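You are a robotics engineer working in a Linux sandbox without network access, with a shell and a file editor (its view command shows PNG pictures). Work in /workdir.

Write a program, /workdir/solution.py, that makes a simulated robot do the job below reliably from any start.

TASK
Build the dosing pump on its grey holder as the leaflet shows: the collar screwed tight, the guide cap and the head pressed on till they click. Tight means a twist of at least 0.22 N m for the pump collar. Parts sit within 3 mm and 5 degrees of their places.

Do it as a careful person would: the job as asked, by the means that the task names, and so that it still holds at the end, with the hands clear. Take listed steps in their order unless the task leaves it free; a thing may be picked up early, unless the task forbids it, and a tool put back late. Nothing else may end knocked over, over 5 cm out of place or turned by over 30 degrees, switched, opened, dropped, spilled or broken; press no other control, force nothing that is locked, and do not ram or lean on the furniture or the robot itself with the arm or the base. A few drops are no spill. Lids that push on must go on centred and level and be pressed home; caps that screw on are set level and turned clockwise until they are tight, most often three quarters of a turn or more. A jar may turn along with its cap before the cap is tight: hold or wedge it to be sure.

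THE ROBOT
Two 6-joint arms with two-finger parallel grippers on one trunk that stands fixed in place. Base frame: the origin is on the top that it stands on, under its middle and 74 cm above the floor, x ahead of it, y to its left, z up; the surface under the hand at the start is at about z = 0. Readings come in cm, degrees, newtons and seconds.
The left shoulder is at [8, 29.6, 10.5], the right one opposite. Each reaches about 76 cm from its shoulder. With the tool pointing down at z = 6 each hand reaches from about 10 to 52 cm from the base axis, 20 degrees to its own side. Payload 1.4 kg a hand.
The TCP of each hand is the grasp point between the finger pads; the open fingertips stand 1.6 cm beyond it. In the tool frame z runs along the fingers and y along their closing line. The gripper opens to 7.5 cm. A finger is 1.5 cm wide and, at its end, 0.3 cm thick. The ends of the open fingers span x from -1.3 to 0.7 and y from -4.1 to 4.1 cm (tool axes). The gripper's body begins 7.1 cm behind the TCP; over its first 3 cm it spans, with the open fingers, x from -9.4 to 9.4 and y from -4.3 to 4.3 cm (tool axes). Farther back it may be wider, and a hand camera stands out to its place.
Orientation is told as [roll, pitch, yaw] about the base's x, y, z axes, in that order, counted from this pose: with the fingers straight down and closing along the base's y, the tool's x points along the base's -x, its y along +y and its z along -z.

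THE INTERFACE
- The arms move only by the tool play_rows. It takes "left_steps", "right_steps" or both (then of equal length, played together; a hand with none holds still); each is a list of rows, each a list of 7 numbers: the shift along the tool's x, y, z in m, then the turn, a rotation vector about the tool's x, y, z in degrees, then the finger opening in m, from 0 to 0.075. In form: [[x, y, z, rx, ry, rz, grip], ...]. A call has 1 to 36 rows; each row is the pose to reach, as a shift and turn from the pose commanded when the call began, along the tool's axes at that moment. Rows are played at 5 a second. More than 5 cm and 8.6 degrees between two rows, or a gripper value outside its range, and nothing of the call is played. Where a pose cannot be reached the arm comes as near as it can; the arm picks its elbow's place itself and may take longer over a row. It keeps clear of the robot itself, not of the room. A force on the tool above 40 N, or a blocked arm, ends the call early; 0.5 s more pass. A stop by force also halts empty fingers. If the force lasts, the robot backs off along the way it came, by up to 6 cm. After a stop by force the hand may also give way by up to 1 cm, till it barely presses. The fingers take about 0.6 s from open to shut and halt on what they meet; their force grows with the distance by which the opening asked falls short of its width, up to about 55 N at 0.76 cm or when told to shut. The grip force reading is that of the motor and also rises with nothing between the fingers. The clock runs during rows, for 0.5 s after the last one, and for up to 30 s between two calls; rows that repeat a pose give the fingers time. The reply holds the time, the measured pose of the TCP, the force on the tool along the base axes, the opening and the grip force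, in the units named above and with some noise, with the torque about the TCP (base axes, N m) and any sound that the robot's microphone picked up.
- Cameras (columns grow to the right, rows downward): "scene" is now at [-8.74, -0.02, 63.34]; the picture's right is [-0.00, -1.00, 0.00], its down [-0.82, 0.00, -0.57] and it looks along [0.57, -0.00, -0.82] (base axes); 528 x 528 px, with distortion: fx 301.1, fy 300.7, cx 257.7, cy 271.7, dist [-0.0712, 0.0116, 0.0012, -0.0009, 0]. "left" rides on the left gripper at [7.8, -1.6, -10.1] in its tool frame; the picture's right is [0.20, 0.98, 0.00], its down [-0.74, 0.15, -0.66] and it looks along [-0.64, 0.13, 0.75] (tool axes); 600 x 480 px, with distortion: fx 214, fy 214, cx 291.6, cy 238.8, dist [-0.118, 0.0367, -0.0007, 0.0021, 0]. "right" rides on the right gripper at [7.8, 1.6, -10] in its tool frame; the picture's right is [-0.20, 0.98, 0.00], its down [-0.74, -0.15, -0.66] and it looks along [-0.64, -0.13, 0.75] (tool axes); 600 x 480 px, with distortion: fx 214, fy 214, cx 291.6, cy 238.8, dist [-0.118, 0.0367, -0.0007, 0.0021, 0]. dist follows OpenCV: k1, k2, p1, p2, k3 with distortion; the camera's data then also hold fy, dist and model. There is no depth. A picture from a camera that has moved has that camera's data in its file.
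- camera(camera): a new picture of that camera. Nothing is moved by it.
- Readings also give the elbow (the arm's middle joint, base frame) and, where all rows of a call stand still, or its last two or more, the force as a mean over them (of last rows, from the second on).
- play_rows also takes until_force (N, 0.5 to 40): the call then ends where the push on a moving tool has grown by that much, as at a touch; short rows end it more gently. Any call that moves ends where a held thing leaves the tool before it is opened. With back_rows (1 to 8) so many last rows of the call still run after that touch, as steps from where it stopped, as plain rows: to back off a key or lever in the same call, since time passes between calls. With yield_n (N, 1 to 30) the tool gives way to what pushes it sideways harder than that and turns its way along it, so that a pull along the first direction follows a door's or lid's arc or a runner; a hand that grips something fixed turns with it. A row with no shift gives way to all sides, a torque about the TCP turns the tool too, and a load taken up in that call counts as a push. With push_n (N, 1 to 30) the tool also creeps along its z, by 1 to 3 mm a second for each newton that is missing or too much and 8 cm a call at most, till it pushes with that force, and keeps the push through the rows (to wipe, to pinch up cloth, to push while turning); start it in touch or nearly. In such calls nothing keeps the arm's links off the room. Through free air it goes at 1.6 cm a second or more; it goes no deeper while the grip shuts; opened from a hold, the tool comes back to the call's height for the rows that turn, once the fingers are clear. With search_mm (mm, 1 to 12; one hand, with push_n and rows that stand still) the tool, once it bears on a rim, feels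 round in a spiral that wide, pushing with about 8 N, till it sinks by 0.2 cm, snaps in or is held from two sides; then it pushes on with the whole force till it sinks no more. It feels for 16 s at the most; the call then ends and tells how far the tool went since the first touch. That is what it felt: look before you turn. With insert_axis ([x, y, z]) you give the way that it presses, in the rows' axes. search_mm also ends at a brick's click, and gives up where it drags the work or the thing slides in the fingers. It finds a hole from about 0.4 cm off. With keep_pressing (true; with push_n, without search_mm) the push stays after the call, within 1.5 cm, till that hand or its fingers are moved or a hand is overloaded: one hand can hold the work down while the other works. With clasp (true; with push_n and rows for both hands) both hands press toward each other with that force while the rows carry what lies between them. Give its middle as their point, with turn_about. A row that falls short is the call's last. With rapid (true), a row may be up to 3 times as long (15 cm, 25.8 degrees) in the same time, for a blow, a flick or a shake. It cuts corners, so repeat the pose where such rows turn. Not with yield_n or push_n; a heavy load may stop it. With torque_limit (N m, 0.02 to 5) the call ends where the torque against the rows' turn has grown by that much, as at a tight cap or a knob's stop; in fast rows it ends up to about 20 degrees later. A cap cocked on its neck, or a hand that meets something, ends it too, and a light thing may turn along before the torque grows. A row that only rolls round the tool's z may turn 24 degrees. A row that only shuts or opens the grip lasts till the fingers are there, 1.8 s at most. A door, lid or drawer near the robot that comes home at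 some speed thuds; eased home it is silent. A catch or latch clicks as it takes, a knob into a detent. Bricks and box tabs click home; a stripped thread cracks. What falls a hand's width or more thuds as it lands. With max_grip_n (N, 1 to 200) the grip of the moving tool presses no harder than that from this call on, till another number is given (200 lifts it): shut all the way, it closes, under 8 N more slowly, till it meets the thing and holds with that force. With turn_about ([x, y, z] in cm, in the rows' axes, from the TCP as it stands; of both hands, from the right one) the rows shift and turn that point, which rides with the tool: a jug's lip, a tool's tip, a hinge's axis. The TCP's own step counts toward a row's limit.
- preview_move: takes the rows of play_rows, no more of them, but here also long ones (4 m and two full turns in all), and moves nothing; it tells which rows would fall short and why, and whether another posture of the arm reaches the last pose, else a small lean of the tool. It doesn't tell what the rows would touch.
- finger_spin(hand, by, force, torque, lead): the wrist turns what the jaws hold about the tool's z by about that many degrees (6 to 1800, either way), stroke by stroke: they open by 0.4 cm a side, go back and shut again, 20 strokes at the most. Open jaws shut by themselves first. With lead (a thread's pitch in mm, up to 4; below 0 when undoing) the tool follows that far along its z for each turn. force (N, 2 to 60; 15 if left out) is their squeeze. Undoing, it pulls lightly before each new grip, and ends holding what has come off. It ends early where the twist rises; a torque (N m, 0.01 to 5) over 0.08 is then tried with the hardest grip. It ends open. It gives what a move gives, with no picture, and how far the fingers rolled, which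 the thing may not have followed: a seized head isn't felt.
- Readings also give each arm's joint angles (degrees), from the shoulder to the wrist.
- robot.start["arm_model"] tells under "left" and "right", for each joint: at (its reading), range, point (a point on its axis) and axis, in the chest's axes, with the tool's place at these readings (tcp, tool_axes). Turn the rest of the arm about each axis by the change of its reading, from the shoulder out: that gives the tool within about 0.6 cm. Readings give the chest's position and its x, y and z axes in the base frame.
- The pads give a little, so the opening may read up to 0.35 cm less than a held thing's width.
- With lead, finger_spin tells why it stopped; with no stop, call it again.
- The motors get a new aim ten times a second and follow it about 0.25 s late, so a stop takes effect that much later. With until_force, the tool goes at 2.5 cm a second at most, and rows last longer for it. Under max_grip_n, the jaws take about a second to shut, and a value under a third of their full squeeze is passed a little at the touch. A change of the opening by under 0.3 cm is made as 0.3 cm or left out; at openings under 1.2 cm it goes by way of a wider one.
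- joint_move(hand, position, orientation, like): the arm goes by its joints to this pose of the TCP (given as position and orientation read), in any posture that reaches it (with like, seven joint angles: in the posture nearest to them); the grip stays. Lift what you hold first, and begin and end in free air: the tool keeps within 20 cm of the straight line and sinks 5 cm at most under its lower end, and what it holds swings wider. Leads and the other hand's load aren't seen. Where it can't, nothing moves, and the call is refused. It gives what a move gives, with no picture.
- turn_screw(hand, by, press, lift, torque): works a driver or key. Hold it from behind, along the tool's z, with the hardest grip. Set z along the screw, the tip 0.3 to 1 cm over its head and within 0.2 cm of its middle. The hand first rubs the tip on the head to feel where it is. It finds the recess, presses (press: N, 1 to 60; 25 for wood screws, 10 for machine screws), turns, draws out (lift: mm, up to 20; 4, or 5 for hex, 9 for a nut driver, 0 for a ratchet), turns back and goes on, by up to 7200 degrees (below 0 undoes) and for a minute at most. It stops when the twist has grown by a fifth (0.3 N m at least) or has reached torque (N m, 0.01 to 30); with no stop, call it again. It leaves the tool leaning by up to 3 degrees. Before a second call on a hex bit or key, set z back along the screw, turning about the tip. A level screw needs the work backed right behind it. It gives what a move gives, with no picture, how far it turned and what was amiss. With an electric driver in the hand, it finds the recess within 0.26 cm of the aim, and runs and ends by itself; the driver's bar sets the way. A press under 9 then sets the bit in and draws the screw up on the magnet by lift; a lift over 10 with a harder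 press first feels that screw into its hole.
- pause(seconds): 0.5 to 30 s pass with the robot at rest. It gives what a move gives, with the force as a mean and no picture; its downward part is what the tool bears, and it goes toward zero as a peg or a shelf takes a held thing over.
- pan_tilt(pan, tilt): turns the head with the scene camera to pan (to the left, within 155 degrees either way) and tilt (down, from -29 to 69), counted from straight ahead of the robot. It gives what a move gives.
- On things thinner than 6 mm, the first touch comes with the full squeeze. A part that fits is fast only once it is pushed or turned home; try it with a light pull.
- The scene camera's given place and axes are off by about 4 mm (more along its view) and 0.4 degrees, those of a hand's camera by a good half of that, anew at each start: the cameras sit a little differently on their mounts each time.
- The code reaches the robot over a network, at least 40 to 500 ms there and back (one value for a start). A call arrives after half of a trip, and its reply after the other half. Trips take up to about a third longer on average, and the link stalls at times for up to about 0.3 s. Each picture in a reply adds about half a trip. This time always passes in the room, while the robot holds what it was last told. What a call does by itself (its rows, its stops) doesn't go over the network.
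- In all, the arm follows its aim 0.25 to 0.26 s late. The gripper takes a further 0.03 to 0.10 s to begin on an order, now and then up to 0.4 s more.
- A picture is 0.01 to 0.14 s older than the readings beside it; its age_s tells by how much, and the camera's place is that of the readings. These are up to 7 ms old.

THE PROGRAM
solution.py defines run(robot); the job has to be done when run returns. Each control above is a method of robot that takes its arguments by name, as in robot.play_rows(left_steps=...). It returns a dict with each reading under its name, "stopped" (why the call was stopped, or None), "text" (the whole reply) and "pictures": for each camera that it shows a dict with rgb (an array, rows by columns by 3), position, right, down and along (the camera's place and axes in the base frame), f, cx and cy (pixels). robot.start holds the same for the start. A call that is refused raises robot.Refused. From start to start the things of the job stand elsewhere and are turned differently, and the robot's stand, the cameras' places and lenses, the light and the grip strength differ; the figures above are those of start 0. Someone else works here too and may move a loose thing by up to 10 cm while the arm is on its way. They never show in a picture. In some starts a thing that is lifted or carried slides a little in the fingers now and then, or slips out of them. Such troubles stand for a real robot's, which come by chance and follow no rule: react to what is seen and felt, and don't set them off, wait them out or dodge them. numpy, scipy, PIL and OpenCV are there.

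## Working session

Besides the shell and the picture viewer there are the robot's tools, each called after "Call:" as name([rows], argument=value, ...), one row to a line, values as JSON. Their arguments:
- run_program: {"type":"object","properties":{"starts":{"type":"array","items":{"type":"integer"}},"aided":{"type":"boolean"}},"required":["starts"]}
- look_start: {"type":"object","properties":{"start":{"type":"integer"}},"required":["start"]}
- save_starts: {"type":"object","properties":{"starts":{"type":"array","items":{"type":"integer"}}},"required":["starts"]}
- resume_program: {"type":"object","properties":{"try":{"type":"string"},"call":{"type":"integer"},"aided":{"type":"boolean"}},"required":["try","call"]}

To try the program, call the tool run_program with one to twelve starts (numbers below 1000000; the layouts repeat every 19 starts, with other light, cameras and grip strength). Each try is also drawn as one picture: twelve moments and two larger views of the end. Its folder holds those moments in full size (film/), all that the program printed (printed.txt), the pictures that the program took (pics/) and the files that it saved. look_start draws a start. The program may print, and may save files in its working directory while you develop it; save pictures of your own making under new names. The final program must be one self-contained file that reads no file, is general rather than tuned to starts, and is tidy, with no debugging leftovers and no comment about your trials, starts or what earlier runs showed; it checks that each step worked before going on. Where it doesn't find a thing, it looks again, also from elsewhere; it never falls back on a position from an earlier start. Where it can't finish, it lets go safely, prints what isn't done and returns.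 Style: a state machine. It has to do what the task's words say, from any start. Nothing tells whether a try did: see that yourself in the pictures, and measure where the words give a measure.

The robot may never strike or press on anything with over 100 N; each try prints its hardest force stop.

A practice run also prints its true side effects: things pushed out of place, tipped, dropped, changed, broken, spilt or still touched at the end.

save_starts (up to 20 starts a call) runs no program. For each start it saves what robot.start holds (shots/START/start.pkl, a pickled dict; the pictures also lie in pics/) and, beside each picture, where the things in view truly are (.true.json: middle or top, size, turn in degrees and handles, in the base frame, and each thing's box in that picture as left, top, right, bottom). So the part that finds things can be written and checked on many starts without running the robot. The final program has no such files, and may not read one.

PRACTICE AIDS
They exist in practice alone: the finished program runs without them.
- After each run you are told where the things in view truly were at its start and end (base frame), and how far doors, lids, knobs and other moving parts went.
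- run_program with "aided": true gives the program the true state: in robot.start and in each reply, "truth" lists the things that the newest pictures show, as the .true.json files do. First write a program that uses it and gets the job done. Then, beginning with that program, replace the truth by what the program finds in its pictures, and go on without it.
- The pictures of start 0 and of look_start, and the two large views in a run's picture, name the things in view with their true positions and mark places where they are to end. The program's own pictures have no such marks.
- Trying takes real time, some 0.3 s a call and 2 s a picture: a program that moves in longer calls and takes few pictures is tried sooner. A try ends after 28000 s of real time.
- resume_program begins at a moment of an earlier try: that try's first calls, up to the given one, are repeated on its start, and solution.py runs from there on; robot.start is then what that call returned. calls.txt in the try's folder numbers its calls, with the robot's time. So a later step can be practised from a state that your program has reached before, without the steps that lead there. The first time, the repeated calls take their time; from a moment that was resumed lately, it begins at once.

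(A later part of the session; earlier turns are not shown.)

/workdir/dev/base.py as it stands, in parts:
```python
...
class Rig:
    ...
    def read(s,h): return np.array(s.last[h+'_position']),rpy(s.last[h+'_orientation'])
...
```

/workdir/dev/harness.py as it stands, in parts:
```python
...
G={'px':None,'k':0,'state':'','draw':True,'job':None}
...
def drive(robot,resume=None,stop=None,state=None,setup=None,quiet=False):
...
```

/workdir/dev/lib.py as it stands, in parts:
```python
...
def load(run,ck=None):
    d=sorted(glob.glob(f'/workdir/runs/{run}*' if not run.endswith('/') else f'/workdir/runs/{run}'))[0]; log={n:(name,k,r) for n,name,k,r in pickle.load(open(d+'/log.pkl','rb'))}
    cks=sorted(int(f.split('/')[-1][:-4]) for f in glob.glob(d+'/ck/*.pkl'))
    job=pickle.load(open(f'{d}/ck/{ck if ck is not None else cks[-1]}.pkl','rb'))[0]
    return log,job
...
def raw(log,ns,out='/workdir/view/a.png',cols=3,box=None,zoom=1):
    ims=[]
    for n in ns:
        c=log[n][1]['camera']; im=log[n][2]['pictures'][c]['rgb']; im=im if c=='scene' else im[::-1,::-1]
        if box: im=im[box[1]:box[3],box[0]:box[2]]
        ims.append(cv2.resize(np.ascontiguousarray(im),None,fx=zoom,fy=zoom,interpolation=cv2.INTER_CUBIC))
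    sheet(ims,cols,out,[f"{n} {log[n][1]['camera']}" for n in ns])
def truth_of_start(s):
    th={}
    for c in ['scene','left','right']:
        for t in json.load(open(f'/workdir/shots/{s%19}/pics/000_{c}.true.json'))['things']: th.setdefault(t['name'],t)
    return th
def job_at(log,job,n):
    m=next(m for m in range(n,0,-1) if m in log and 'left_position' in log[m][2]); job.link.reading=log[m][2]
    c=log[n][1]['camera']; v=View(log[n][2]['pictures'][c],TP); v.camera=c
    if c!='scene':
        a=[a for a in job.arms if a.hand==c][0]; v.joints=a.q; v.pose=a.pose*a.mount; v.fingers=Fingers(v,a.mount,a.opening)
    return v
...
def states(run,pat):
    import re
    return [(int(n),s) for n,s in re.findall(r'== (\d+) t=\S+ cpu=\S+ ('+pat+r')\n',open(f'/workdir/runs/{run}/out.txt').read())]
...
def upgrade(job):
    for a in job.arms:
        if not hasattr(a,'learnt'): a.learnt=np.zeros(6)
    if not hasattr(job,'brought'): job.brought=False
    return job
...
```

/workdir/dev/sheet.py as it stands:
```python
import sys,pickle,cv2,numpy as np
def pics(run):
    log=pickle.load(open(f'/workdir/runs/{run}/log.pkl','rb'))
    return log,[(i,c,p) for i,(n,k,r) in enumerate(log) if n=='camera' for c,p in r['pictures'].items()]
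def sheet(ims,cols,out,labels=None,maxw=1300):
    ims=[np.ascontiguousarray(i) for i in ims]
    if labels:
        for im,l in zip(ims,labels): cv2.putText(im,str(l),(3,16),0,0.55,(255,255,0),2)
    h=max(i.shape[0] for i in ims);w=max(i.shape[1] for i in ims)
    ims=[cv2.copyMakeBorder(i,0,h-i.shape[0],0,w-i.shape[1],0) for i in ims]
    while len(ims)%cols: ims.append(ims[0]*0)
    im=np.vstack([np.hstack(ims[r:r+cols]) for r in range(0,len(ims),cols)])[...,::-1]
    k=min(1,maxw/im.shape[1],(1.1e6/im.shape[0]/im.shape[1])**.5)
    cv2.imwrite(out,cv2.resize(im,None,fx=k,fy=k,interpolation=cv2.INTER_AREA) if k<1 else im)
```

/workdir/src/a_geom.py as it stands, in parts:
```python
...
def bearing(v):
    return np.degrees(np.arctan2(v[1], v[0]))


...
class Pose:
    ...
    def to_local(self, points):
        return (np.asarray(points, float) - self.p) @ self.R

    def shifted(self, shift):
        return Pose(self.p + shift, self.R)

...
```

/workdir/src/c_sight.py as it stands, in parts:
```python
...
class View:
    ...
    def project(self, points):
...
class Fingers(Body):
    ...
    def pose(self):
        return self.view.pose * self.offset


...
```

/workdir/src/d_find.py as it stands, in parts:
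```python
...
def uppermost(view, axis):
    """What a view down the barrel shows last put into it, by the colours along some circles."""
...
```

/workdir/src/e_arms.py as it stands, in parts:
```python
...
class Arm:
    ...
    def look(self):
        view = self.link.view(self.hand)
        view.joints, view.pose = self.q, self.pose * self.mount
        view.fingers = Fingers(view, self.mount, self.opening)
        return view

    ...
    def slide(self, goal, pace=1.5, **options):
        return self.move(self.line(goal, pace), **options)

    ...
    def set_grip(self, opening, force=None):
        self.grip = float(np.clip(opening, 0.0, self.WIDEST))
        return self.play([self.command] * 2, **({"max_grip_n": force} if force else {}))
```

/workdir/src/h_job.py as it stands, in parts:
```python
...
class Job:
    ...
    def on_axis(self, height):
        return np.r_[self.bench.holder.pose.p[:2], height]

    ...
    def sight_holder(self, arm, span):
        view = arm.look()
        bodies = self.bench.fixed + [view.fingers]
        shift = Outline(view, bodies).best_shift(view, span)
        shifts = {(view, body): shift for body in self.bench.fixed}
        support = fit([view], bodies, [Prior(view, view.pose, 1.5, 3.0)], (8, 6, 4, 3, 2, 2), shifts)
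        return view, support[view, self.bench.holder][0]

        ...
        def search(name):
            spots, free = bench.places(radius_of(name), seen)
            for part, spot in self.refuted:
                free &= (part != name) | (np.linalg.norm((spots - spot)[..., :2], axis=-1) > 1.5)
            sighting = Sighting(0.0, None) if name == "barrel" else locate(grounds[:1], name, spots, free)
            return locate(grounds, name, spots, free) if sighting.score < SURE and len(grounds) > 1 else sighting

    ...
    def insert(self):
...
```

```bash
cd /workdir/runs; sed -n '/approach_gasket/,/recover/p' 028_start41/out.txt | head -30 | cut -c1-220; echo; sed -n '/approach_gasket/,/recover/p' 028_start45/out.txt | head -70 | cut -c1-220; ls 028_start41/fits 028_start45/fits | head -50
```

```text
== 29 t=49.4 cpu=18 approach_gasket
  grasp left [-85.47  22.     1.4   -2.15] radial -38
== 30 t=66.3 cpu=21 pick_gasket
  part [33.19  6.86  1.66] sup 0.93 toolerr [0.39 0.22 4.73] None
     slide err [-0.02  0.   -0.11]
  part [33.19  6.86  1.65] sup 0.95 toolerr [ 0.02 -0.02  1.87] None
     slide err [-0.06  0.09 -0.03]
  part [33.19  6.85  1.65] sup 0.94 toolerr [-0.1   0.06  0.68] None
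     slide err [-0.1   0.08  0.24]
     anchor left
     nudge err [0.25]
     nudge err [0.24]
     nudge err [0.23]
     anchor left
     nudge err [-0.08  0.08]
     nudge err [-0.07  0.08]
     nudge err [-0.09  0.06]
     nudge err [ 0.27 -0.21]
  part [33.19  6.85  1.64] sup 0.95 toolerr [ 0.26 -0.2   0.33] None
  grip (0, 12) 0.0 9.2
gasket: the fingers have not got it
== 47 t=85.3 cpu=22 recover_gasket
== 51 t=94.2 cpu=26 approach_gasket
  grasp left [-31.62  22.     1.4   -2.15] radial -28
== 52 t=102.0 cpu=26 pick_gasket
  part [37.2  11.23  0.62] sup 0.48 toolerr [ 0.14 -0.29  4.74] None
     slide err [-0.05  0.04 -0.11]
  part [37.17 11.23  0.62] sup 0.33 toolerr [-0.02 -0.13  1.83] None
     slide err [-0.   -0.01 -0.11]
  part [37.14 11.23  0.62] sup 0.24 toolerr [ 0.07 -0.05  0.51] None

== 29 t=51.6 cpu=17 approach_gasket
  grasp left [-84.97  22.     1.4   -2.15] radial -37
== 30 t=68.0 cpu=19 pick_gasket
  part [33.19  7.03  1.65] sup 0.89 toolerr [0.2  0.27 4.78] None
     slide err [ 0.05 -0.    0.09]
  part [33.21  7.02  1.65] sup 0.91 toolerr [0.11 0.04 2.14] None
     slide err [ 0.04  0.02 -0.  ]
  part [33.21  7.02  1.66] sup 0.93 toolerr [0.05 0.02 0.71] None
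     slide err [ 0.06  0.04 -0.13]
  part [33.2   7.02  1.66] sup 0.89 toolerr [ 0.04  0.04 -0.11] None
  grip (0, 12) 0.6 11.5
     slide err [ 0.01  0.09 -0.13]
== 39 t=80.0 cpu=21 carry_gasket
== 41 t=87.7 cpu=21 align_gasket
  held [ 0.15  0.06 10.5 ] tilt 1.1 yaw 27 sup [0.86 0.9 ] in [ 0.01 -2.1   1.43] o 0.6 F [0.5, -0.8, 1.8] None
     slide err [ 0.03  0.07 -0.03]
  held [0.02 0.04 9.4 ] tilt 0.3 yaw 28 sup [0.67 0.65] in [ 0.02 -2.1   1.44] o 0.61 F [1.1, -0.6, 1.7] None
     slide err [-0.02  0.05 -0.02]
  held [0.01 0.05 8.53] tilt 0.2 yaw 28 sup [0.62 0.63] in [ 0.03 -2.1   1.44] o 0.61 F [0.6, 0.2, 2.6] None
== 49 t=93.7 cpu=23 insert_gasket
     nudge err [0.21]
  held [-0.01  0.02  8.16] tilt 0.3 yaw 28 sup [0.41 0.82] in [ 0.05 -2.1   1.46] o 0.61 F [0.0, 0.3, 1.9] None
     slide err [ 0.01 -0.04  0.16]
  held [0.02 0.   8.06] tilt 0.2 yaw 28 sup [0.68 0.72] in [ 0.08 -2.09  1.48] o 0.61 F [2.2, -3.5, 2.8] None
== 55 t=99.4 cpu=25 let_go_gasket
  grip (1.9,) 1.91 0.0
     slide err [ 0.05  0.02 -0.1 ]
== 57 t=103.7 cpu=25 check_gasket
  built gasket [ 0.42 -0.13  8.21] tilt 5.3 yaw -90.1 0.23 None
gasket: it is not on the pump
== 59 t=103.7 cpu=25 find_gasket
   [61 play_rows] None ['heard: thud']
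  scan 1 cage(31,16) cap(23,-18) head(41,-12) coll(14,-12) pist(41,13) spri(34,-27) ball(26,23) barr(9,-1)
== 62 t=112.6 cpu=28 look_around_gasket
  scan 9 cage(31,16) cap(23,-18) head(41,-12) coll(14,-12) pist(41,13) spri(34,-27) ball(26,23) barr(10,-2) gask(57,42)
== 81 t=147.2 cpu=37 approach_gasket
  grasp left [12.77 22.    2.8   2.15] radial 11
== 82 t=157.2 cpu=37 pick_gasket
  part [56.98 42.29 -0.  ] sup 0.32 toolerr [-2.13 -0.66 10.89] None
     anchor left
     slide err [-2.92 -0.57  6.94]
  part [57.02 42.31 -0.  ] sup 0.31 toolerr [-2.96 -0.58  9.  ] None
     anchor left
   [88 play_rows] stopped in row 15 (left hand): the arm was blocked (hand on something outside); the commanded pose is now the measured one ['stops so far: 1', 'stopped in row 15 (left hand): the arm was blocked (hand o
   [89 joint_move] None ['stops so far: 1']
     anchor left
     slide err [-3.37 -0.66  8.98]
  part [57.07 42.34 -0.  ] sup 0.22 toolerr [-3.41 -0.77  9.72] None
gasket: it is not where it was seen
== 90 t=168.1 cpu=37 recover_gasket
028_start41/fits:
0031_pick_gasket_1.jpg
0033_pick_gasket_2.jpg
0035_pick_gasket_3.jpg
0046_pick_gasket_4.jpg
0053_pick_gasket_5.jpg
0055_pick_gasket_6.jpg
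0057_pick_gasket_7.jpg
0063_pick_gasket_8.jpg
0067_pick_gasket_9.jpg

028_start45/fits:
0031_pick_gasket_1.jpg
0033_pick_gasket_2.jpg
0035_pick_gasket_3.jpg
0037_pick_gasket_4.jpg
0043_align_gasket_5.jpg
0043_align_gasket_6.jpg
0046_align_gasket_7.jpg
0046_align_gasket_8.jpg
0049_align_gasket_10.jpg
0049_align_gasket_9.jpg
0052_insert_gasket_11.jpg
0052_insert_gasket_12.jpg
0052_insert_gasket_13.jpg
0055_insert_gasket_14.jpg
0055_insert_gasket_15.jpg
0059_check_gasket_16.jpg
0083_pick_gasket_17.jpg
0086_pick_gasket_18.jpg
0090_pick_gasket_19.jpg
0094_check_gasket_20.jpg
0121_check_gasket_21.jpg
```

```bash
cd /workdir/dev; python calls.py 028_start41 34 47 | cut -c1-230; cat calls.py; python - <<'EOF'
from lib import *
log,job=load('028_start45/')
raw(log,[54,55,58,59],cols=2,box=(150,120,450,360),zoom=2)
EOF
```

```text
34 play_ l 5 [ 0.6  0.1  1.1 -0.2  0.1  0.1  1.4]  -> [35.53, 7.32, 3.91] [-1.8, -23.1, -83.3] q [ 34.1  17.7 103.4  44.6  71.5 -47.2] o 1.41 F [0.1, -0.3, 1.7]  left joints allow a turn about the tool's z of: [70.0, -170.0]
35 cam left
36 play_ l 4 [ 0.3  0.1  0.6 -0.2  0.1  0.   1.4]  -> [35.53, 7.34, 3.47] [-1.8, -23.0, -83.3] q [ 34.1  18.1 104.   43.8  71.6 -47.3] o 1.41 F [1.0, 0.1, 6.8]  left joints allow a turn about the tool's z of: [70.0, -170.0]
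37 joint l    -> [35.53, 7.33, 3.52] [-1.8, -23.1, -83.3] q [ 34.1  18.  103.9  43.9  71.5 -47.3] o 1.41 F [-0.5, 0.2, 2.2] 
38 play_ l 3 [ 0.4 -0.1  0.7  0.9  0.8 -0.4  1.4]  -> [35.51, 7.32, 3.48] [-1.9, -23.0, -83.3] q [ 34.1  18.1 103.9  43.9  71.5 -47.3] o 1.41 F [-3.0, 2.1, 1.9]  left joints allow a turn about the tool's z of: [70.0, -170.0]
39 play_ l 3 [ 0.1 -0.   0.2  0.3  0.2 -0.1  1.4]  -> [35.51, 7.32, 3.47] [-1.9, -23.0, -83.3] q [ 34.1  18.1 103.9  43.9  71.5 -47.3] o 1.41 F [-3.2, 1.4, 3.7]  left joints allow a turn about the tool's z of: [70.0, -170.0]
40 play_ l 3 [ 0.1 -0.   0.2  0.2  0.2 -0.1  1.4]  -> [35.54, 7.36, 3.46] [-2.0, -23.0, -83.2] q [ 34.   18.2 103.9  43.9  71.5 -47.3] o 1.41 F [-4.7, 2.1, 4.9]  left joints allow a turn about the tool's z of: [70.0, -170.0]
41 joint l    -> [35.54, 7.34, 3.52] [-1.9, -23.1, -83.2] q [ 34.1  18.1 103.9  44.   71.5 -47.3] o 1.41 F [-0.2, -0.5, 1.6] 
42 play_ l 3 [-0.1  0.2  0.7  0.3 -0.5  0.   1.4]  -> [35.55, 7.34, 3.49] [-2.0, -23.1, -83.2] q [ 34.   18.1 103.9  43.9  71.4 -47.2] o 1.41 F [-2.3, 2.2, 2.4]  left joints allow a turn about the tool's z of: [70.0, -170.0]
43 play_ l 3 [-0.3  0.2 -0.4 -0.8 -0.4  0.3  1.4]  -> [35.56, 7.34, 3.52] [-1.9, -23.1, -83.2] q [ 34.   18.1 103.9  43.9  71.4 -47.2] o 1.41 F [-1.4, 0.8, 1.8]  left joints allow a turn about the tool's z of: [70.0, -170.0]
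44 play_ l 3 [-0.2  0.1 -0.2 -0.5 -0.3  0.2  1.4]  -> [35.54, 7.32, 3.56] [-1.9, -23.1, -83.2] q [ 34.1  18.1 103.9  43.9  71.4 -47.2] o 1.41 F [-2.3, 2.0, -0.9]  left joints allow a turn about the tool's z of: [70.0, -170.0]
45 play_ l 3 [-0.1  0.1 -0.1 -0.3 -0.2  0.1  1.4]  -> [35.9, 7.06, 3.62] [-1.0, -23.8, -83.6] q [ 34.1  18.1 103.8  42.9  71.4 -47.2] o 1.41 F [-1.2, 0.1, -0.1]  left joints allow a turn about the tool's z of: [70.0, -170.0]
46 cam left
47 play_ l 2 [0. 0. 0. 0. 0. 0. 0.] {'max_grip_n': 12} -> [36.12, 7.05, 3.63] [-0.4, -23.9, -83.8] q [ 34.1  18.1 103.8  42.4  71.7 -47.3] o 0.0 F [-0.6, 0.3, -0.1]  left joints allow a turn about the tool's z of: [70.0, -170.0]
from lib import *
run,lo,hi=sys.argv[1],int(sys.argv[2]),int(sys.argv[3]); log=load(run+'/',0)[0]
for n in range(lo,hi+1):
    name,k,r=log[n]
    if name=='camera': print(n,'cam',k['camera']); continue
    h=k.get('hand') or next((x[:-6] for x in k if x.endswith('_steps')),'left'); rows=k.get(h+'_steps')
    ex=[l[:230] for l in r['text'].split('\n') if 'reach' in l or 'heard' in l or 'allow' in l]
    print(n,name[:5],h[0],len(rows) if rows else '',(np.array(rows[-1])*[100,100,100,1,1,1,100]).round(1) if rows else '',{a:b for a,b in k.items() if a not in(h+'_steps','hand','like','position','orientation')} or '','->',r[h+'_position'],r[h+'_orientation'],'q',np.delete(r[h+'_joint angles'],2),'o',r[h+'_opening'],'F',r[h+'_force'],r['stopped'] or '',*ex)
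```

View /workdir/view/a.png

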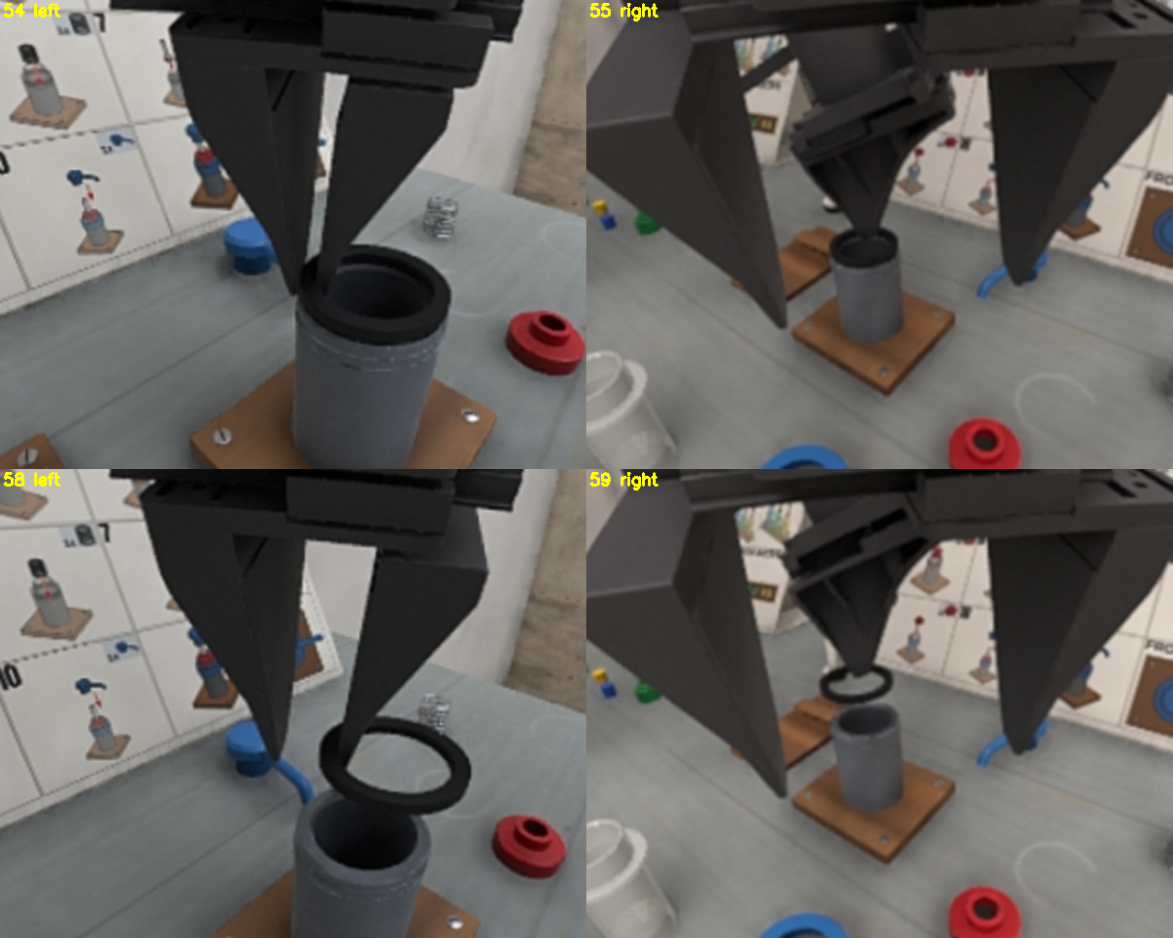

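```bash
cd /workdir/runs; python - <<'EOF'
import re,glob
for d in sorted(glob.glob('02[5678]*')):
    t=open(d+'/out.txt').read(); m=re.search(r'(?s)approach_gasket.*?check_gasket\n.*?built.*?\n',t)
    if not m: continue
    s=m.group(0); g=re.findall(r'grasp (\w)\w+ \[(.*?)\]',s)[-1]; h=re.findall(r'held \[(.*?)\].*? in \[(.*?)\] o (\S+) F \[(.*?)\]',s); te=re.findall(r'toolerr \[(.*?)\]',s)[-1]
    b=re.search(r'built gasket \[(.*?)\] tilt (\S+) yaw \S+ (\S+)',s); gr=re.search(r'grip \(0, 12\) (.*)',s)
    f=lambda x:' '.join(x.split())
    print(d[1:3],d[9:],g[0],f(g[1]),'|te',f(te),'|',gr.group(1),'|in',f(h[0][1]),'>',f(h[-1][1]),'z',h[-1][0].split()[2],h[-1][2],'|',f(b.group(1)),b.group(3))
EOF
cd ../dev; python - <<'EOF'
from lib import *
for r in sorted(glob.glob('/workdir/runs/02[78]*')):
    r=r.split('/')[-1]
    try:
        n=states(r,'pick_gasket')[0][0]; job=pickle.load(open(f'/workdir/runs/{r}/ck/{n}.pkl','rb'))[0]; s=int(r[9:]); th=truth_of_start(s)
        import re; p=[float(x) for x in re.findall(r'part \[(.*?)\]',open(f'/workdir/runs/{r}/out.txt').read())[2].split()]
        print(r,'holder',job.bench.holder.pose.p[:2],'tray-h',(job.bench.tray.pose.p-job.bench.holder.pose.p)[:2],round(job.bench.tray.pose.yaw,1),'plan',job.bench.tray.pose.to_local(job.bench.loose['gasket'].pose.p)[:2],'seen',job.bench.tray.pose.to_local(p)[:2],'true',th['gasket']['centre'][:2],job.grasp.aside)
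    except Exception as e: print(r,e)
EOF
```

```text
25 20 l -86.85 17. 1.4 -2.15 |te -0.06 0.03 0.06 | 0.55 13.5 |in 0.32 -2.13 1.71 > 0.35 -2.13 1.7 z 8.01 0.5 | 0.01 0.01 7.96 [0.79,
25 21 l -87.68 22. 1.4 -2.15 |te 0.04 -0.04 -0.06 | 0.45 14.4 |in 0.33 -2.15 1.51 > 0.47 -2.12 1.75 z 8.07 0.45 | -0.15 -0.14 7.94 [0.79,
25 22 l -85.46 22. 1.4 2.15 |te 0.1 -0.07 0.03 | 0.58 13.0 |in 0.27 2.16 1.56 > 0.26 2.17 1.62 z 8.14 0.58 | 0.07 0.04 7.88 [0.77,
25 24 l -87.92 22. 1.4 -2.15 |te -0.05 -0.01 -0.03 | 0.55 11.0 |in 0.24 -2.11 1.59 > 0.25 -2.11 1.59 z 8. 0.55 | -0.01 0.02 7.94 [0.78,
25 25 r 94.27 22. 1.4 2.15 |te -0.13 0.05 -0.25 | 0.63 12.4 |in 0.04 2.09 1.48 > 0.07 2.09 1.5 z 8.03 0.63 | -0.03 0.02 7.9 [0.78,
26 20 l -86.85 17. 1.4 -2.15 |te 0.1 0.03 0.1 | 0.47 13.9 |in 0.32 -2.14 1.65 > 0.37 -2.14 1.66 z 8. 0.47 | 0.04 0.01 7.96 0.78
26 21 l -87.68 22. 1.4 -2.15 |te 0.11 -0.01 -0.17 | 0.61 13.8 |in 0.04 -2.1 1.45 > 0.07 -2.1 1.48 z 8.05 0.61 | -0.06 0.07 7.96 0.75
26 22 l -85.46 22. 1.4 2.15 |te 0.09 0.05 -0.07 | 0.61 11.8 |in 0.27 2.16 1.49 > 0.46 2.27 1.84 z 8.03 0.58 | -0.05 -0.02 7.88 0.77
26 28 l -88.51 22. 1.4 2.15 |te 0.02 0.01 -0.07 | 0.59 13.6 |in 0.11 2.15 1.51 > 0.13 2.15 1.55 z 7.98 0.59 | -0.08 0.09 7.93 0.73
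27 23 l -87.66 22. 1.4 -2.15 |te -0.05 -0.09 0.05 | 0.62 12.5 |in -0.04 -2.11 1.57 > 0.01 -2.11 1.61 z 8.11 0.62 | 0.03 -0.05 7.99 0.76
27 30 l -94.65 22. 1.4 -2.15 |te -0.05 0.01 0.12 | 0.61 12.0 |in 0. -2.08 1.64 > 0.14 -2.03 1.69 z 8.02 0.61 | -0.03 -0.08 7.9 0.75
27 31 l -87.94 22. 1.4 -2.15 |te -0.05 0.08 -0.2 | 0.62 13.3 |in 0.02 -2.09 1.42 > 0.09 -2.07 1.51 z 8.06 0.62 | 0.01 -0.07 7.89 0.76
27 34 l -87.94 22. 1.4 -2.15 |te -0.06 -0.03 0.4 | 0.51 13.0 |in 0.7 -2.13 1.96 > 0.73 -2.12 1.93 z 7.97 0.49 | -0.01 -0.01 7.95 0.81
27 35 l -48.35 22. 1.4 2.15 |te -0.05 0.1 0.01 | 0.59 14.0 |in 0.02 2.13 1.61 > 0.06 2.13 1.63 z 8.05 0.62 | -0.05 0.04 7.95 0.74
27 36 l -87.94 22. 1.4 -2.15 |te -0.18 0.06 0.04 | 0.59 11.9 |in 0.05 -2.11 1.65 > 0.09 -2.09 1.67 z 8.03 0.59 | -0.37 -0.01 8.56 0.16
27 37 l -104.38 17. 1.4 2.15 |te -0.07 -0.05 0.03 | 0.61 12.1 |in -0.02 2.14 1.57 > 0.1 2.14 1.6 z 8.14 0.62 | -0.02 0.03 7.97 0.71
27 41 l -85.47 22. 1.4 -2.15 |te -0.01 0.03 -0.13 | 0.61 13.6 |in -0.01 -2.09 1.43 > 0.05 -2.08 1.48 z 8.08 0.61 | -0.21 0.06 7.92 0.74
27 45 l -84.97 22. 1.4 -2.15 |te 0. 0.01 0.02 | 0.61 12.5 |in 0.02 -2.1 1.58 > 0.06 -2.09 1.58 z 8.01 0.61 | 0.02 0.02 7.93 0.80
27 46 l -87.91 22. 1.4 -2.15 |te -0.03 -0.08 -0.14 | 0.62 11.7 |in -0.06 -2.09 1.42 > -0.03 -2.09 1.49 z 8.07 0.64 | 0.04 -0.07 7.98 0.82
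28 22 l -85.46 22. 1.4 2.15 |te -0.03 -0.02 -0.01 | 0.61 11.5 |in 0.04 2.11 1.43 > 0.07 2.12 1.47 z 7.95 0.58 | -0.14 0.14 7.77 0.66
28 29 l -87.44 22. 1.4 2.15 |te -0.07 0. -0.11 | 0.6 22.7 |in 0.01 2.14 1.45 > 0.08 2.09 1.51 z 8.09 0.63 | -0.03 0.1 7.96 0.76
28 31 l -87.94 22. 1.4 -2.15 |te -0.09 -0.07 -0.02 | 0.62 13.8 |in 0. -2.08 1.55 > 0.05 -2.08 1.57 z 8.01 0.62 | 0.01 0. 7.9 0.75
28 33 l -87.65 22. 1.4 2.15 |te -0.08 -0.12 0.11 | 0.6 13.2 |in 0.01 2.13 1.62 > 0.03 2.13 1.66 z 8.05 0.6 | -0.06 0.05 7.99 0.76
28 34 l -87.94 22. 1.4 -2.15 |te -0.04 0.08 -0.06 | 0.61 11.8 |in 0.03 -2.11 1.49 > 0.08 -2.1 1.53 z 8.09 0.61 | -0.42 -0.35 7.89 0.77
28 36 l -87.94 22. 1.4 -2.15 |te 0.08 -0.04 -0.01 | 0.62 12.5 |in 0.22 -2.12 1.75 > 0.28 -2.13 1.8 z 8.08 0.56 | -0.07 0.1 7.96 0.72
28 45 l -84.97 22. 1.4 -2.15 |te 0.04 0.04 -0.11 | 0.6 11.5 |in 0.01 -2.1 1.43 > 0.08 -2.09 1.48 z 8.06 0.61 | 0.42 -0.13 8.21 0.23
027_start23 holder [33.09  0.07] tray-h [ 3.04 12.67] 0.3 plan [2.68 0.05] seen [2.73 0.04] true [38.7, 12.5] -2.15
027_start29 holder [32.82 -0.08] tray-h [ 3.13 12.58] -0.0 plan [2.45 0.7 ] seen [2.04 0.78] true [38.0, 13.2] 2.15
027_start30 holder [32.83 -4.82] tray-h [ 3.03 12.38] -0.1 plan [2.54 0.05] seen [2.83 0.02] true [38.8, 7.5] -2.15
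027_start31 holder [33.21  0.12] tray-h [ 3.06 12.46] -0.2 plan [ 2.93 -0.16] seen [ 3.17 -0.  ] true [39.2, 12.5] -2.15
027_start33 holder [33.25  0.37] tray-h [ 3.05 12.73] 0.8 plan [ 2.49 -0.33] seen [ 2.52 -0.21] true [38.5, 12.3] 2.15
027_start34 holder [32.67  0.32] tray-h [ 2.97 12.57] 0.2 plan [ 2.76 -0.09] seen [2.73 0.03] true [38.7, 12.5] -2.15
027_start35 holder [33.2  -4.37] tray-h [ 3.06 12.56] 0.4 plan [2.54 0.19] seen [2.31 0.19] true [38.4, 7.7] 2.15
027_start36 holder [33.56 -0.05] tray-h [ 2.91 12.54] 0.6 plan [ 2.73 -0.11] seen [ 2.97 -0.32] true [39.0, 12.2] -2.15
027_start37 holder [33.1  -0.53] tray-h [ 3.15 12.62] -0.2 plan [ 1.76 -0.08] seen [ 1.76 -0.21] true [37.7, 12.2] 2.15
027_start41 holder [27.48 -5.03] tray-h [ 3.08 12.49] 0.4 plan [ 2.64 -0.68] seen [ 2.64 -0.62] true [33.6, 6.9] -2.15
027_start45 holder [27.2 -5.5] tray-h [ 2.94 12.46] 0.3 plan [3.06 0.22] seen [3.07 0.04] true [34.1, 7.5] -2.15
027_start46 holder [33.54  0.28] tray-h [ 2.98 12.62] 0.5 plan [ 2.68 -0.52] seen [ 2.75 -0.55] true [38.7, 11.9] -2.15
028_start22 holder [27.94 -5.25] tray-h [ 2.91 12.42] 0.5 plan [ 2.35 -0.4 ] seen [ 2.61 -0.62] true [33.6, 6.9] 2.15
028_start29 holder [32.82 -0.08] tray-h [ 3.13 12.59] -0.1 plan [2.45 0.7 ] seen [2.05 0.77] true [38.0, 13.2] 2.15
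028_start31 holder [33.21  0.12] tray-h [ 3.05 12.46] -0.2 plan [ 2.93 -0.16] seen [ 3.17 -0.  ] true [39.2, 12.5] -2.15
028_start33 holder [33.26  0.36] tray-h [ 3.04 12.74] 0.8 plan [ 2.49 -0.33] seen [ 2.52 -0.2 ] true [38.5, 12.3] 2.15
028_start34 holder [32.67  0.32] tray-h [ 2.97 12.57] 0.2 plan [ 2.76 -0.09] seen [2.74 0.03] true [38.7, 12.5] -2.15
028_start36 holder [33.56 -0.06] tray-h [ 2.92 12.54] 0.5 plan [ 2.72 -0.11] seen [ 2.98 -0.32] true [39.0, 12.2] -2.15
028_start41 holder [27.47 -5.03] tray-h [ 3.08 12.49] 0.5 plan [ 2.64 -0.69] seen [ 2.63 -0.64] true [33.6, 6.9] -2.15
028_start45 holder [27.2 -5.5] tray-h [ 2.94 12.46] 0.3 plan [3.05 0.22] seen [3.06 0.04] true [34.1, 7.5] -2.15
```

```bash
cd /workdir/dev; python - <<'EOF'
from lib import *
ims=[];lab=[]
for run,ns in (('028_start41',(35,46)),('028_start45',(35,37))):
    log,job=load(run+'/',30)
    for n in ns:
        im=log[n][2]['pictures']['left']['rgb'][::-1,::-1][170:320,230:400]
        ims.append(cv2.resize(np.ascontiguousarray(im),None,fx=3.5,fy=3.5,interpolation=cv2.INTER_CUBIC)); lab.append(f'{run} {n}')
sheet(ims,2,'/workdir/view/a.png',lab)
EOF
```

```text
(no output)
```

View /workdir/view/a.png

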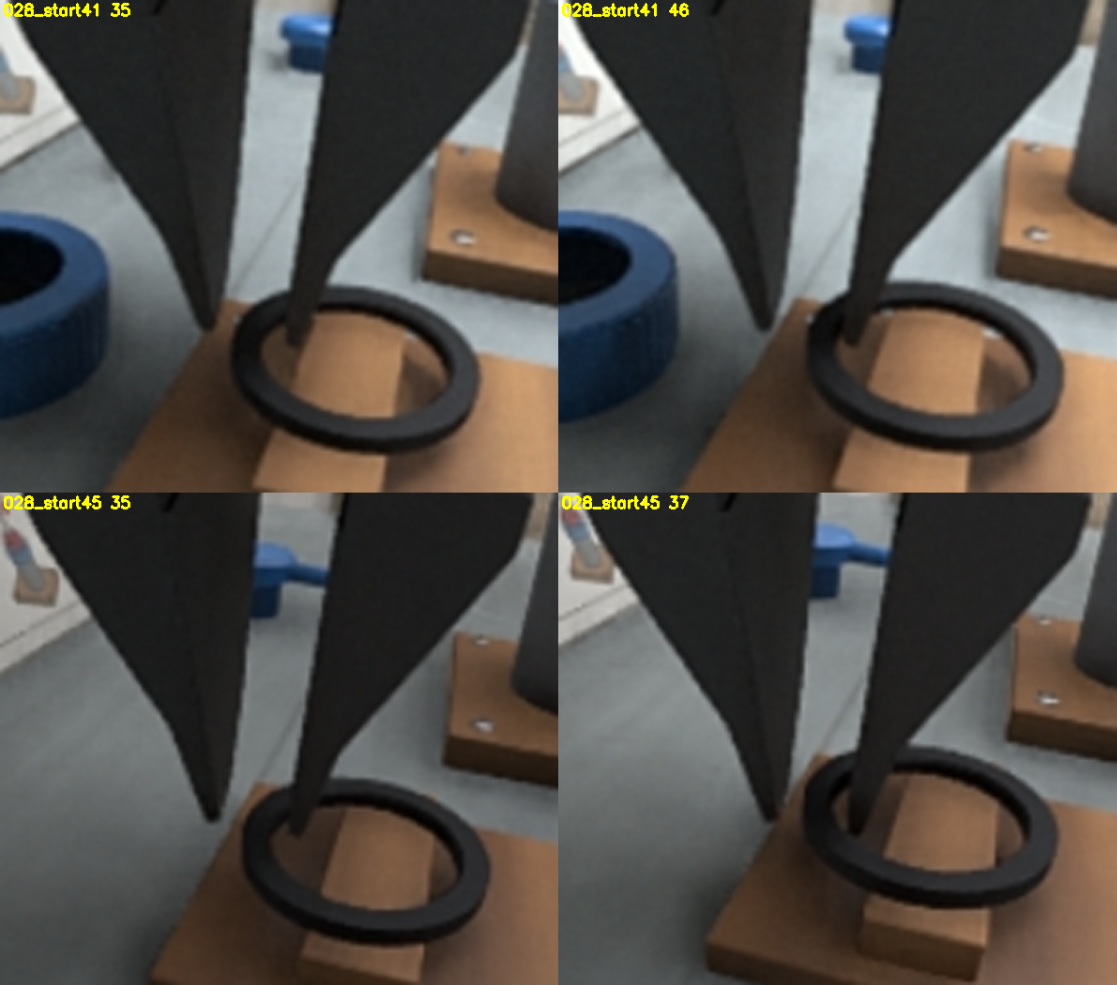

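```bash
cd /workdir; cat > solution.py <<'EOF'
import sys
sys.path.insert(0,'/workdir/dev')
from harness import *
def run(robot):
    G['draw']=False
    job=drive(robot,resume=('028_start45',55),stop=lambda j,n:True); px=G['px']; arm=job.arm; step=job.step
    def ring():
        v=arm.look(); t=px.truth['gasket']; return np.r_[t['centre'],t['yaw']]
    h0=bearing(-arm.pose.R[:,0]); c0=ring(); print('start',c0,h0)
    foot=Pose(job.on_axis(8.0))
    def at(h,out=0,dz=0): return job.grasp._replace(heading=h,aside=job.grasp.aside+np.sign(job.grasp.aside)*out).pose(step,foot).shifted(UP*dz)
    def test(label,h,close):
        if close: arm.set_grip(*close)
        o=(arm.opening,job.link.reading['left_finger_force'])
        arm.set_grip(1.9); c=ring(); d=np.linalg.norm((c-c0)[:2]); 
        if d>.4 or label!='V0': print(f'{label} h{h:.1f} {o} d {c-c0}')
        if d>.4:
            arm.slide(at(h,.6),.5); a=ring()-c0; arm.slide(at(h,.6,-.7),.5); b=ring()-c0; arm.slide(at(h,0,-.7),.5); e=ring()-c0; arm.slide(at(h),.5); print('   remedy',a,b,e,ring()-c0)
        return d>.4
    n=0
    for k in range(36):
        h=h0+[1,-1][k>=18]*2.3*(k%18)
        if k: arm.slide(at(h),.5)
        n+=1
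        if test('V0',h,(0,12) if k else None):
            test('V1',h,(.55,200)); test('V2',h,(0,4)); test('V0b',h,(0,12))
        if np.linalg.norm((ring()-c0)[:3])>.9: print('lost'); break
    print('cycles',n,ring()-c0); pickle.dump(px.log,open('log.pkl','wb'))
EOF
```

```text
(no output)
```

Call:
resume_program(try="028_start45", call=55, aided=true)

```text
start 45: the program ran to its end; ended at 385 s after 256 calls; force stops 0; side effects: none; picture: runs/029_start45/film.png
truly, at the start (base frame, cm): gasket middle [34.1, 7.5, 1.9], turned -89.0 degrees; pump barrel middle [10.6, -1.0, 4.2], turned 103.0 degrees; valve ball middle [27.7, 23.5, 0.8], turned -18.0 degrees; ball cage middle [31.9, 17.0, 0.9], turned 91.0 degrees; pump spring middle [34.8, -26.7, 1.5], turned -138.0 degrees; piston middle [42.0, 13.3, 3.8], turned -19.0 degrees; pump collar middle [14.9, -11.0, 1.1], turned 7.0 degrees; guide cap middle [23.3, -17.5, 1.0], turned 148.0 degrees; pump head middle [39.4, -11.4, 1.5], turned 170.0 degrees; blue dish soap bottle middle [36.0, 30.0, 6.9], turned -83.0 degrees; green screw cap middle [25.5, 31.0, 1.8], turned -90.0 degrees; blue nozzle middle [22.5, 37.0, 0.9], turned -90.0 degrees; yellow nozzle middle [23.5, 43.0, 0.9], turned -90.0 degrees; leaflet middle [56.9, -9.0, 13.3], turned -90.0 degrees; green dust cover middle [22.5, 50.0, 1.3], turned -90.0 degrees; leaflet middle [56.9, 54.0, 13.3], turned -90.0 degrees
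truly, at the end (base frame, cm): gasket middle [28.0, -5.1, 8.2], turned -102.0 degrees; pump barrel middle [10.6, -1.0, 4.2], turned 103.0 degrees; valve ball middle [27.7, 23.5, 0.8], turned -18.0 degrees; ball cage middle [31.9, 17.0, 0.9], turned 91.0 degrees; pump spring middle [34.8, -26.7, 1.5], turned -138.0 degrees; piston middle [42.0, 13.3, 3.8], turned -19.0 degrees; pump collar middle [14.9, -11.0, 1.1], turned 7.0 degrees; guide cap middle [23.3, -17.5, 1.0], turned 148.0 degrees; pump head middle [39.4, -11.4, 1.5], turned 170.0 degrees; leaflet middle [56.9, -9.0, 13.3], turned -90.0 degrees; blue dish soap bottle middle [36.0, 30.0, 6.9], turned -83.0 degrees; green screw cap middle [25.5, 31.0, 1.8], turned -90.0 degrees; blue nozzle middle [22.5, 37.0, 0.9], turned -90.0 degrees
== 55 t=99.4 cpu=0 let_go_gasket
start [ 28.   -5.    8.4 -59. ] -59.583021469391994
V0 h-59.6 (0.61, 11.1) d [-0.6 -0.3 -0.1 -1. ]
   remedy [-0.1 -0.2  0.  -1. ] [-0.1 -0.1 -0.1 -1. ] [-0.2 -0.1 -0.2 -5. ] [-0.2 -0.1 -0.2 -5. ]
V1 h-59.6 (0.58, 42.6) d [ 0.1  0.  -0.2 -5. ]
V2 h-59.6 (0.63, 7.7) d [ 0.1 -0.1 -0.2 -3. ]
V0b h-59.6 (0.63, 9.1) d [ 0.1 -0.1 -0.2 -3. ]
V0 h-41.2 (0.61, 11.2) d [-0.3 -0.5 -0.2 -8. ]
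   remedy [-0.1 -0.2 -0.2 -7. ] [ 1.3  0.1 -0.2  1. ] [ 1.1  0.  -0.2 -1. ] [ 1.  -0.1 -0.2 -1. ]
V1 h-41.2 (0.57, 42.4) d [  0.2  -0.1  -0.2 -22. ]
V2 h-41.2 (0.57, 7.6) d [  0.    0.   -0.2 -27. ]
V0b h-41.2 (0.54, 10.4) d [  0.    0.   -0.2 -29. ]
V0 h-22.8 (0.58, 16.4) d [ -0.2  -0.5  -0.2 -31. ]
   remedy [  0.   -0.2  -0.2 -32. ] [  0.   -0.2  -0.2 -32. ] [  0.   -0.2  -0.2 -32. ] [  0.   -0.2  -0.2 -32. ]
V1 h-22.8 (0.65, 45.2) d [  0.1   0.1  -0.2 -36. ]
V2 h-22.8 (0.65, 43.1) d [  0.1   0.   -0.2 -34. ]
V0b h-22.8 (0.61, 7.6) d [ -0.1  -0.6  -0.2 -33. ]
   remedy [ -0.1  -0.4  -0.2 -33. ] [  0.   -0.3  -0.2 -33. ] [ -0.1  -0.2  -0.2 -33. ] [ -0.1  -0.2  -0.2 -33. ]
V0 h-96.4 (0.63, 10.8) d [ -0.6  -0.1  -0.2 -39. ]
   remedy [ -0.2  -0.2  -0.2 -39. ] [  0.   -0.2  -0.2 -39. ] [  0.1  -0.2  -0.2 -39. ] [  0.1  -0.2  -0.2 -39. ]
V1 h-96.4 (0.65, 9.1) d [  0.   -0.1  -0.2 -42. ]
V2 h-96.4 (0.46, 16.9) d [  0.1   0.1  -0.2 -49. ]
V0b h-96.4 (0.45, 12.1) d [  0.1   0.1  -0.2 -49. ]
cycles 36 [  0.   -0.1  -0.2 -43. ]
```

```bash
cd /workdir/dev; python rep.py 028 spring ball | cut -c1-250; grep -n -A12 '== .* peek_spring' ../runs/028_start34/out.txt | cut -c1-150 | head -50; sed -n '/approach_ball/,/recover/p' ../runs/028_start22/out.txt | head -30 | cut -c1-150; cat t26.py
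```

```text
028_start22
 117 ball a0   l47/42|ball: the fingers have not got it|l77/37|ball: it is not where it was seen|Traceback (most recent call last):|KeyError: (<lib.View object at 0x7f8c37515610>, <lib.Body object at 0x
028_start29
 111 ball 53 o1.47 8x 53/31>50/31 d0.09 z9.91 t1.4 TNone a0   l30/22
 190 spri .40 o2.58 7x 57/49>46/62 d0.22 z8.60 t1.9 TNone a1   r-61/22|spring: it is not where it was seen|r46/22
028_start31
 100 ball 46 o1.49 5x 33/31>16/31 d0.04 z10.10 t0.8 TNone a1   l-46/22
 166 spri 55 o2.54 6x 54/60>66/56 d0.09 z8.73 t0.5 TNone a5   r-1/22|spring: it is caught on the barrel's rim|spring: it is caught on the barrel's rim|spring: it is caught on the barrel's rim|spring: it is caught on the barrel's rim|spring: it is cau
028_start33
 121 ball 60 o1.48 4x 42/31>45/31 d0.07 z10.24 t0.4 TNone a0   l0/17
 193 spri 43 o2.52 5x 55/71>49/46 d0.05 z8.75 t0.4 TNone a0   l0/22
028_start34
 151 ball 60 o1.48 7x 42/31>22/31 d0.04 z9.95 t1.1 TNone a0   l0/22
 229 spri 54 o2.55 5x 60/59>53/56 d0.22 z8.76 t0.5 TNone a1   r-1/22|spring: the right hand cannot reach [39.  5.  9.]|spring: it is caught on the barrel's rim|spring: the right hand cannot reach [39.  5.  9.]
028_start36
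  97 ball 53 o1.46 5x 50/31>43/31 d0.04 z10.04 t0.5 TNone a1   r0/22
 171 spri 55 o2.57 7x 55/62>62/47 d0.06 z8.87 t0.5 TNone a0   r0/22
028_start41
028_start45
240:== 261 t=473.8 cpu=68 peek_spring
241-spring: the right hand cannot reach [39.  5.  9.]
242-== 262 t=477.8 cpu=68 recover_spring
243-== 262 t=477.8 cpu=68 check_spring
244:== 262 t=477.8 cpu=68 peek_spring
245-  inside blocked
246-spring: it is caught on the barrel's rim
247-== 264 t=481.4 cpu=68 centre_spring
248-     anchor right
249-     slide err [-0.01  0.09 -0.06]
250-  grip (2.75, 5) 2.75 0.1
251-  grip (7.5,) 7.49 0.2
252-     slide err [0.12 0.05 0.04]
253-     slide err [-0.17 -0.03  0.13]
254-     nudge err [0.12 0.09]
255-     nudge err [0.06 0.01]
256-     nudge err [-0.09 -0.13]
--
261:== 281 t=519.9 cpu=69 peek_spring
262-spring: the right hand cannot reach [39.  5.  9.]
263-== 281 t=519.9 cpu=69 recover_spring
264-== 281 t=519.9 cpu=69 check_spring
265:== 281 t=519.9 cpu=69 peek_spring
266-  inside spring
267-== 283 t=525.4 cpu=70 done_spring
268-== 283 t=525.4 cpu=70 find_piston
269-  scan 1 cap(17,-16) head(33,-12) coll(22,10) pist(40,-21)
270-== 285 t=530.8 cpu=72 approach_piston
271-  grasp right [15.15 22.    3.5   0.  ] radial 15
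272-== 286 t=537.2 cpu=72 pick_piston
273-  part [ 40.09 -20.66  -0.  ] sup 0.96 toolerr [-0.02 -0.64  5.17] None
274-     slide err [-0.08 -0.06 -0.04]
275-  part [ 40.15 -20.72  -0.01] sup 0.96 toolerr [-0.09 -0.08  1.99] None
276-     slide err [-0.11 -0.04 -0.06]
277-  part [ 40.16 -20.75  -0.01] sup 0.95 toolerr [-0.09 -0.08  0.68] None
== 120 t=185.7 cpu=40 approach_ball
  grasp left [32.56 42.    3.8   0.  ] radial -14
== 121 t=192.4 cpu=41 pick_ball
  part [32.68 23.81 -0.  ] sup 0.60 toolerr [0.4  0.17 4.37] None
     slide err [ 0.05 -0.03 -0.07]
  part [32.72 23.82 -0.  ] sup 0.56 toolerr [ 0.02 -0.06  2.07] None
     slide err [-0.05 -0.17 -0.02]
  part [32.66 23.8  -0.  ] sup 0.53 toolerr [-0.03 -0.2   0.71] None
     slide err [ 0.   -0.05  0.09]
  part [32.7  23.94 -0.  ] sup 0.60 toolerr [-0.08 -0.2   0.27] None
  grip (0, 15) 0.0 13.4
ball: the fingers have not got it
== 129 t=201.5 cpu=41 recover_ball
== 133 t=208.4 cpu=44 approach_ball
  grasp left [62.22 37.    3.8   0.  ] radial -15
== 134 t=216.2 cpu=44 pick_ball
  part [32.57 23.91 -0.  ] sup -0.36 toolerr [ 0.22 -0.19  4.54] None
ball: it is not where it was seen
== 135 t=216.2 cpu=45 recover_ball
from lib import *
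import re
ims=[];lab=[]
P={}
for run in sys.argv[1:]:
    txt=open(f'/workdir/runs/{run}/out.txt').read()
    L=re.findall(r'== (\d+) t=\S+ cpu=\S+ (find_ball|done_ball|done_cage|done_spring)',txt)
    seen=set()
    for n,part in L:
        if part in seen: continue
        seen.add(part)
        job=pickle.load(open(f'/workdir/runs/{run}/ck/{n}.pkl','rb'))[0]
        v,share=job.peeked; c=v.project(job.on_axis(7)).astype(int)
        im=np.clip(v.colour*150,0,255).astype(np.uint8)
        im=cv2.resize(im[0:170,c[0]-85:c[0]+85],None,fx=2,fy=2,interpolation=cv2.INTER_CUBIC)
        for z,r,col in((3.5,.8,(0,255,0)),(4.6,1.48,(255,0,255)),(7.6,1.25,(0,255,255)),(10.15,1.7,(255,255,0))):
            a=np.linspace(0,6.28,24); uv=v.project(job.on_axis(z)+np.c_[r*np.cos(a),r*np.sin(a),0*a])
            for p in (uv-[c[0]-85,0]+.5)*2-.5: cv2.circle(im,tuple(p.astype(int)),1,col,-1)
        ims.append(im[::-1,::-1]); lab.append(part)
sheet(ims,4,'/workdir/view/a.png',lab)
```

```bash
cd /workdir/dev; cat > peeks.py <<'EOF'
from lib import *
import lib,re
def peeks(pats,which=r'peek_\w+'):
    for d in sorted(sum((glob.glob(f'/workdir/runs/{a}*') for a in pats),[])):
        run=d.split('/')[-1]
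        if not glob.glob(d+'/out.txt'): continue
        log=load(run+'/',0)[0]; S=states(run,r'\w+'); k=0
        for i,(n,s) in enumerate(S):
            if not re.fullmatch(which,s) or i+1==len(S): continue
            cams=[m for m in range(n+1,S[i+1][0]+1) if log[m][0]=='camera']
            if not cams: continue
            k+=1
            if k>4: break
            job=upgrade(pickle.load(open(f'{d}/ck/{S[i+1][0]}.pkl','rb'))[0]); v=job_at(log,job,cams[-1])
            arm=[a for a in job.arms if a.hand==v.camera][0]; arm.look=lambda:v; v,share=job.sight_holder(arm,10)
            yield run,s,v,job,share
if __name__=='__main__':
    ims=[];lab=[]
    for run,s,v,job,share in peeks(sys.argv[1].split(','),sys.argv[2]):
        c=v.project(job.on_axis(7)).astype(int); im=np.clip(v.colour*150,0,255).astype(np.uint8)
        im=cv2.resize(np.pad(im,((80,80),(80,80),(0,0)))[c[1]+10:c[1]+150,c[0]+10:c[0]+150],None,fx=2,fy=2,interpolation=cv2.INTER_CUBIC)
        for z,r,col in((4.6,1.0,(255,0,255)),(10.15,1.69,(255,255,0))):
            a=np.linspace(0,6.28,16); uv=v.project(job.on_axis(z)+np.c_[r*np.cos(a),r*np.sin(a),0*a])
            for p in (uv-c+70+.5)*2-.5: cv2.circle(im,tuple(p.astype(int)),1,col,-1)
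        ims.append(im[::-1,::-1]); lab.append(f'{run[1:3]}/{run[9:]} {s[5:9]} {uppermost(v,job.on_axis(0))} {share:.2f}')
    sheet(ims,4,'/workdir/view/a.png',lab)
EOF
python peeks.py 028 'peek_(spring|cage)'
```

```text
(no output)
```

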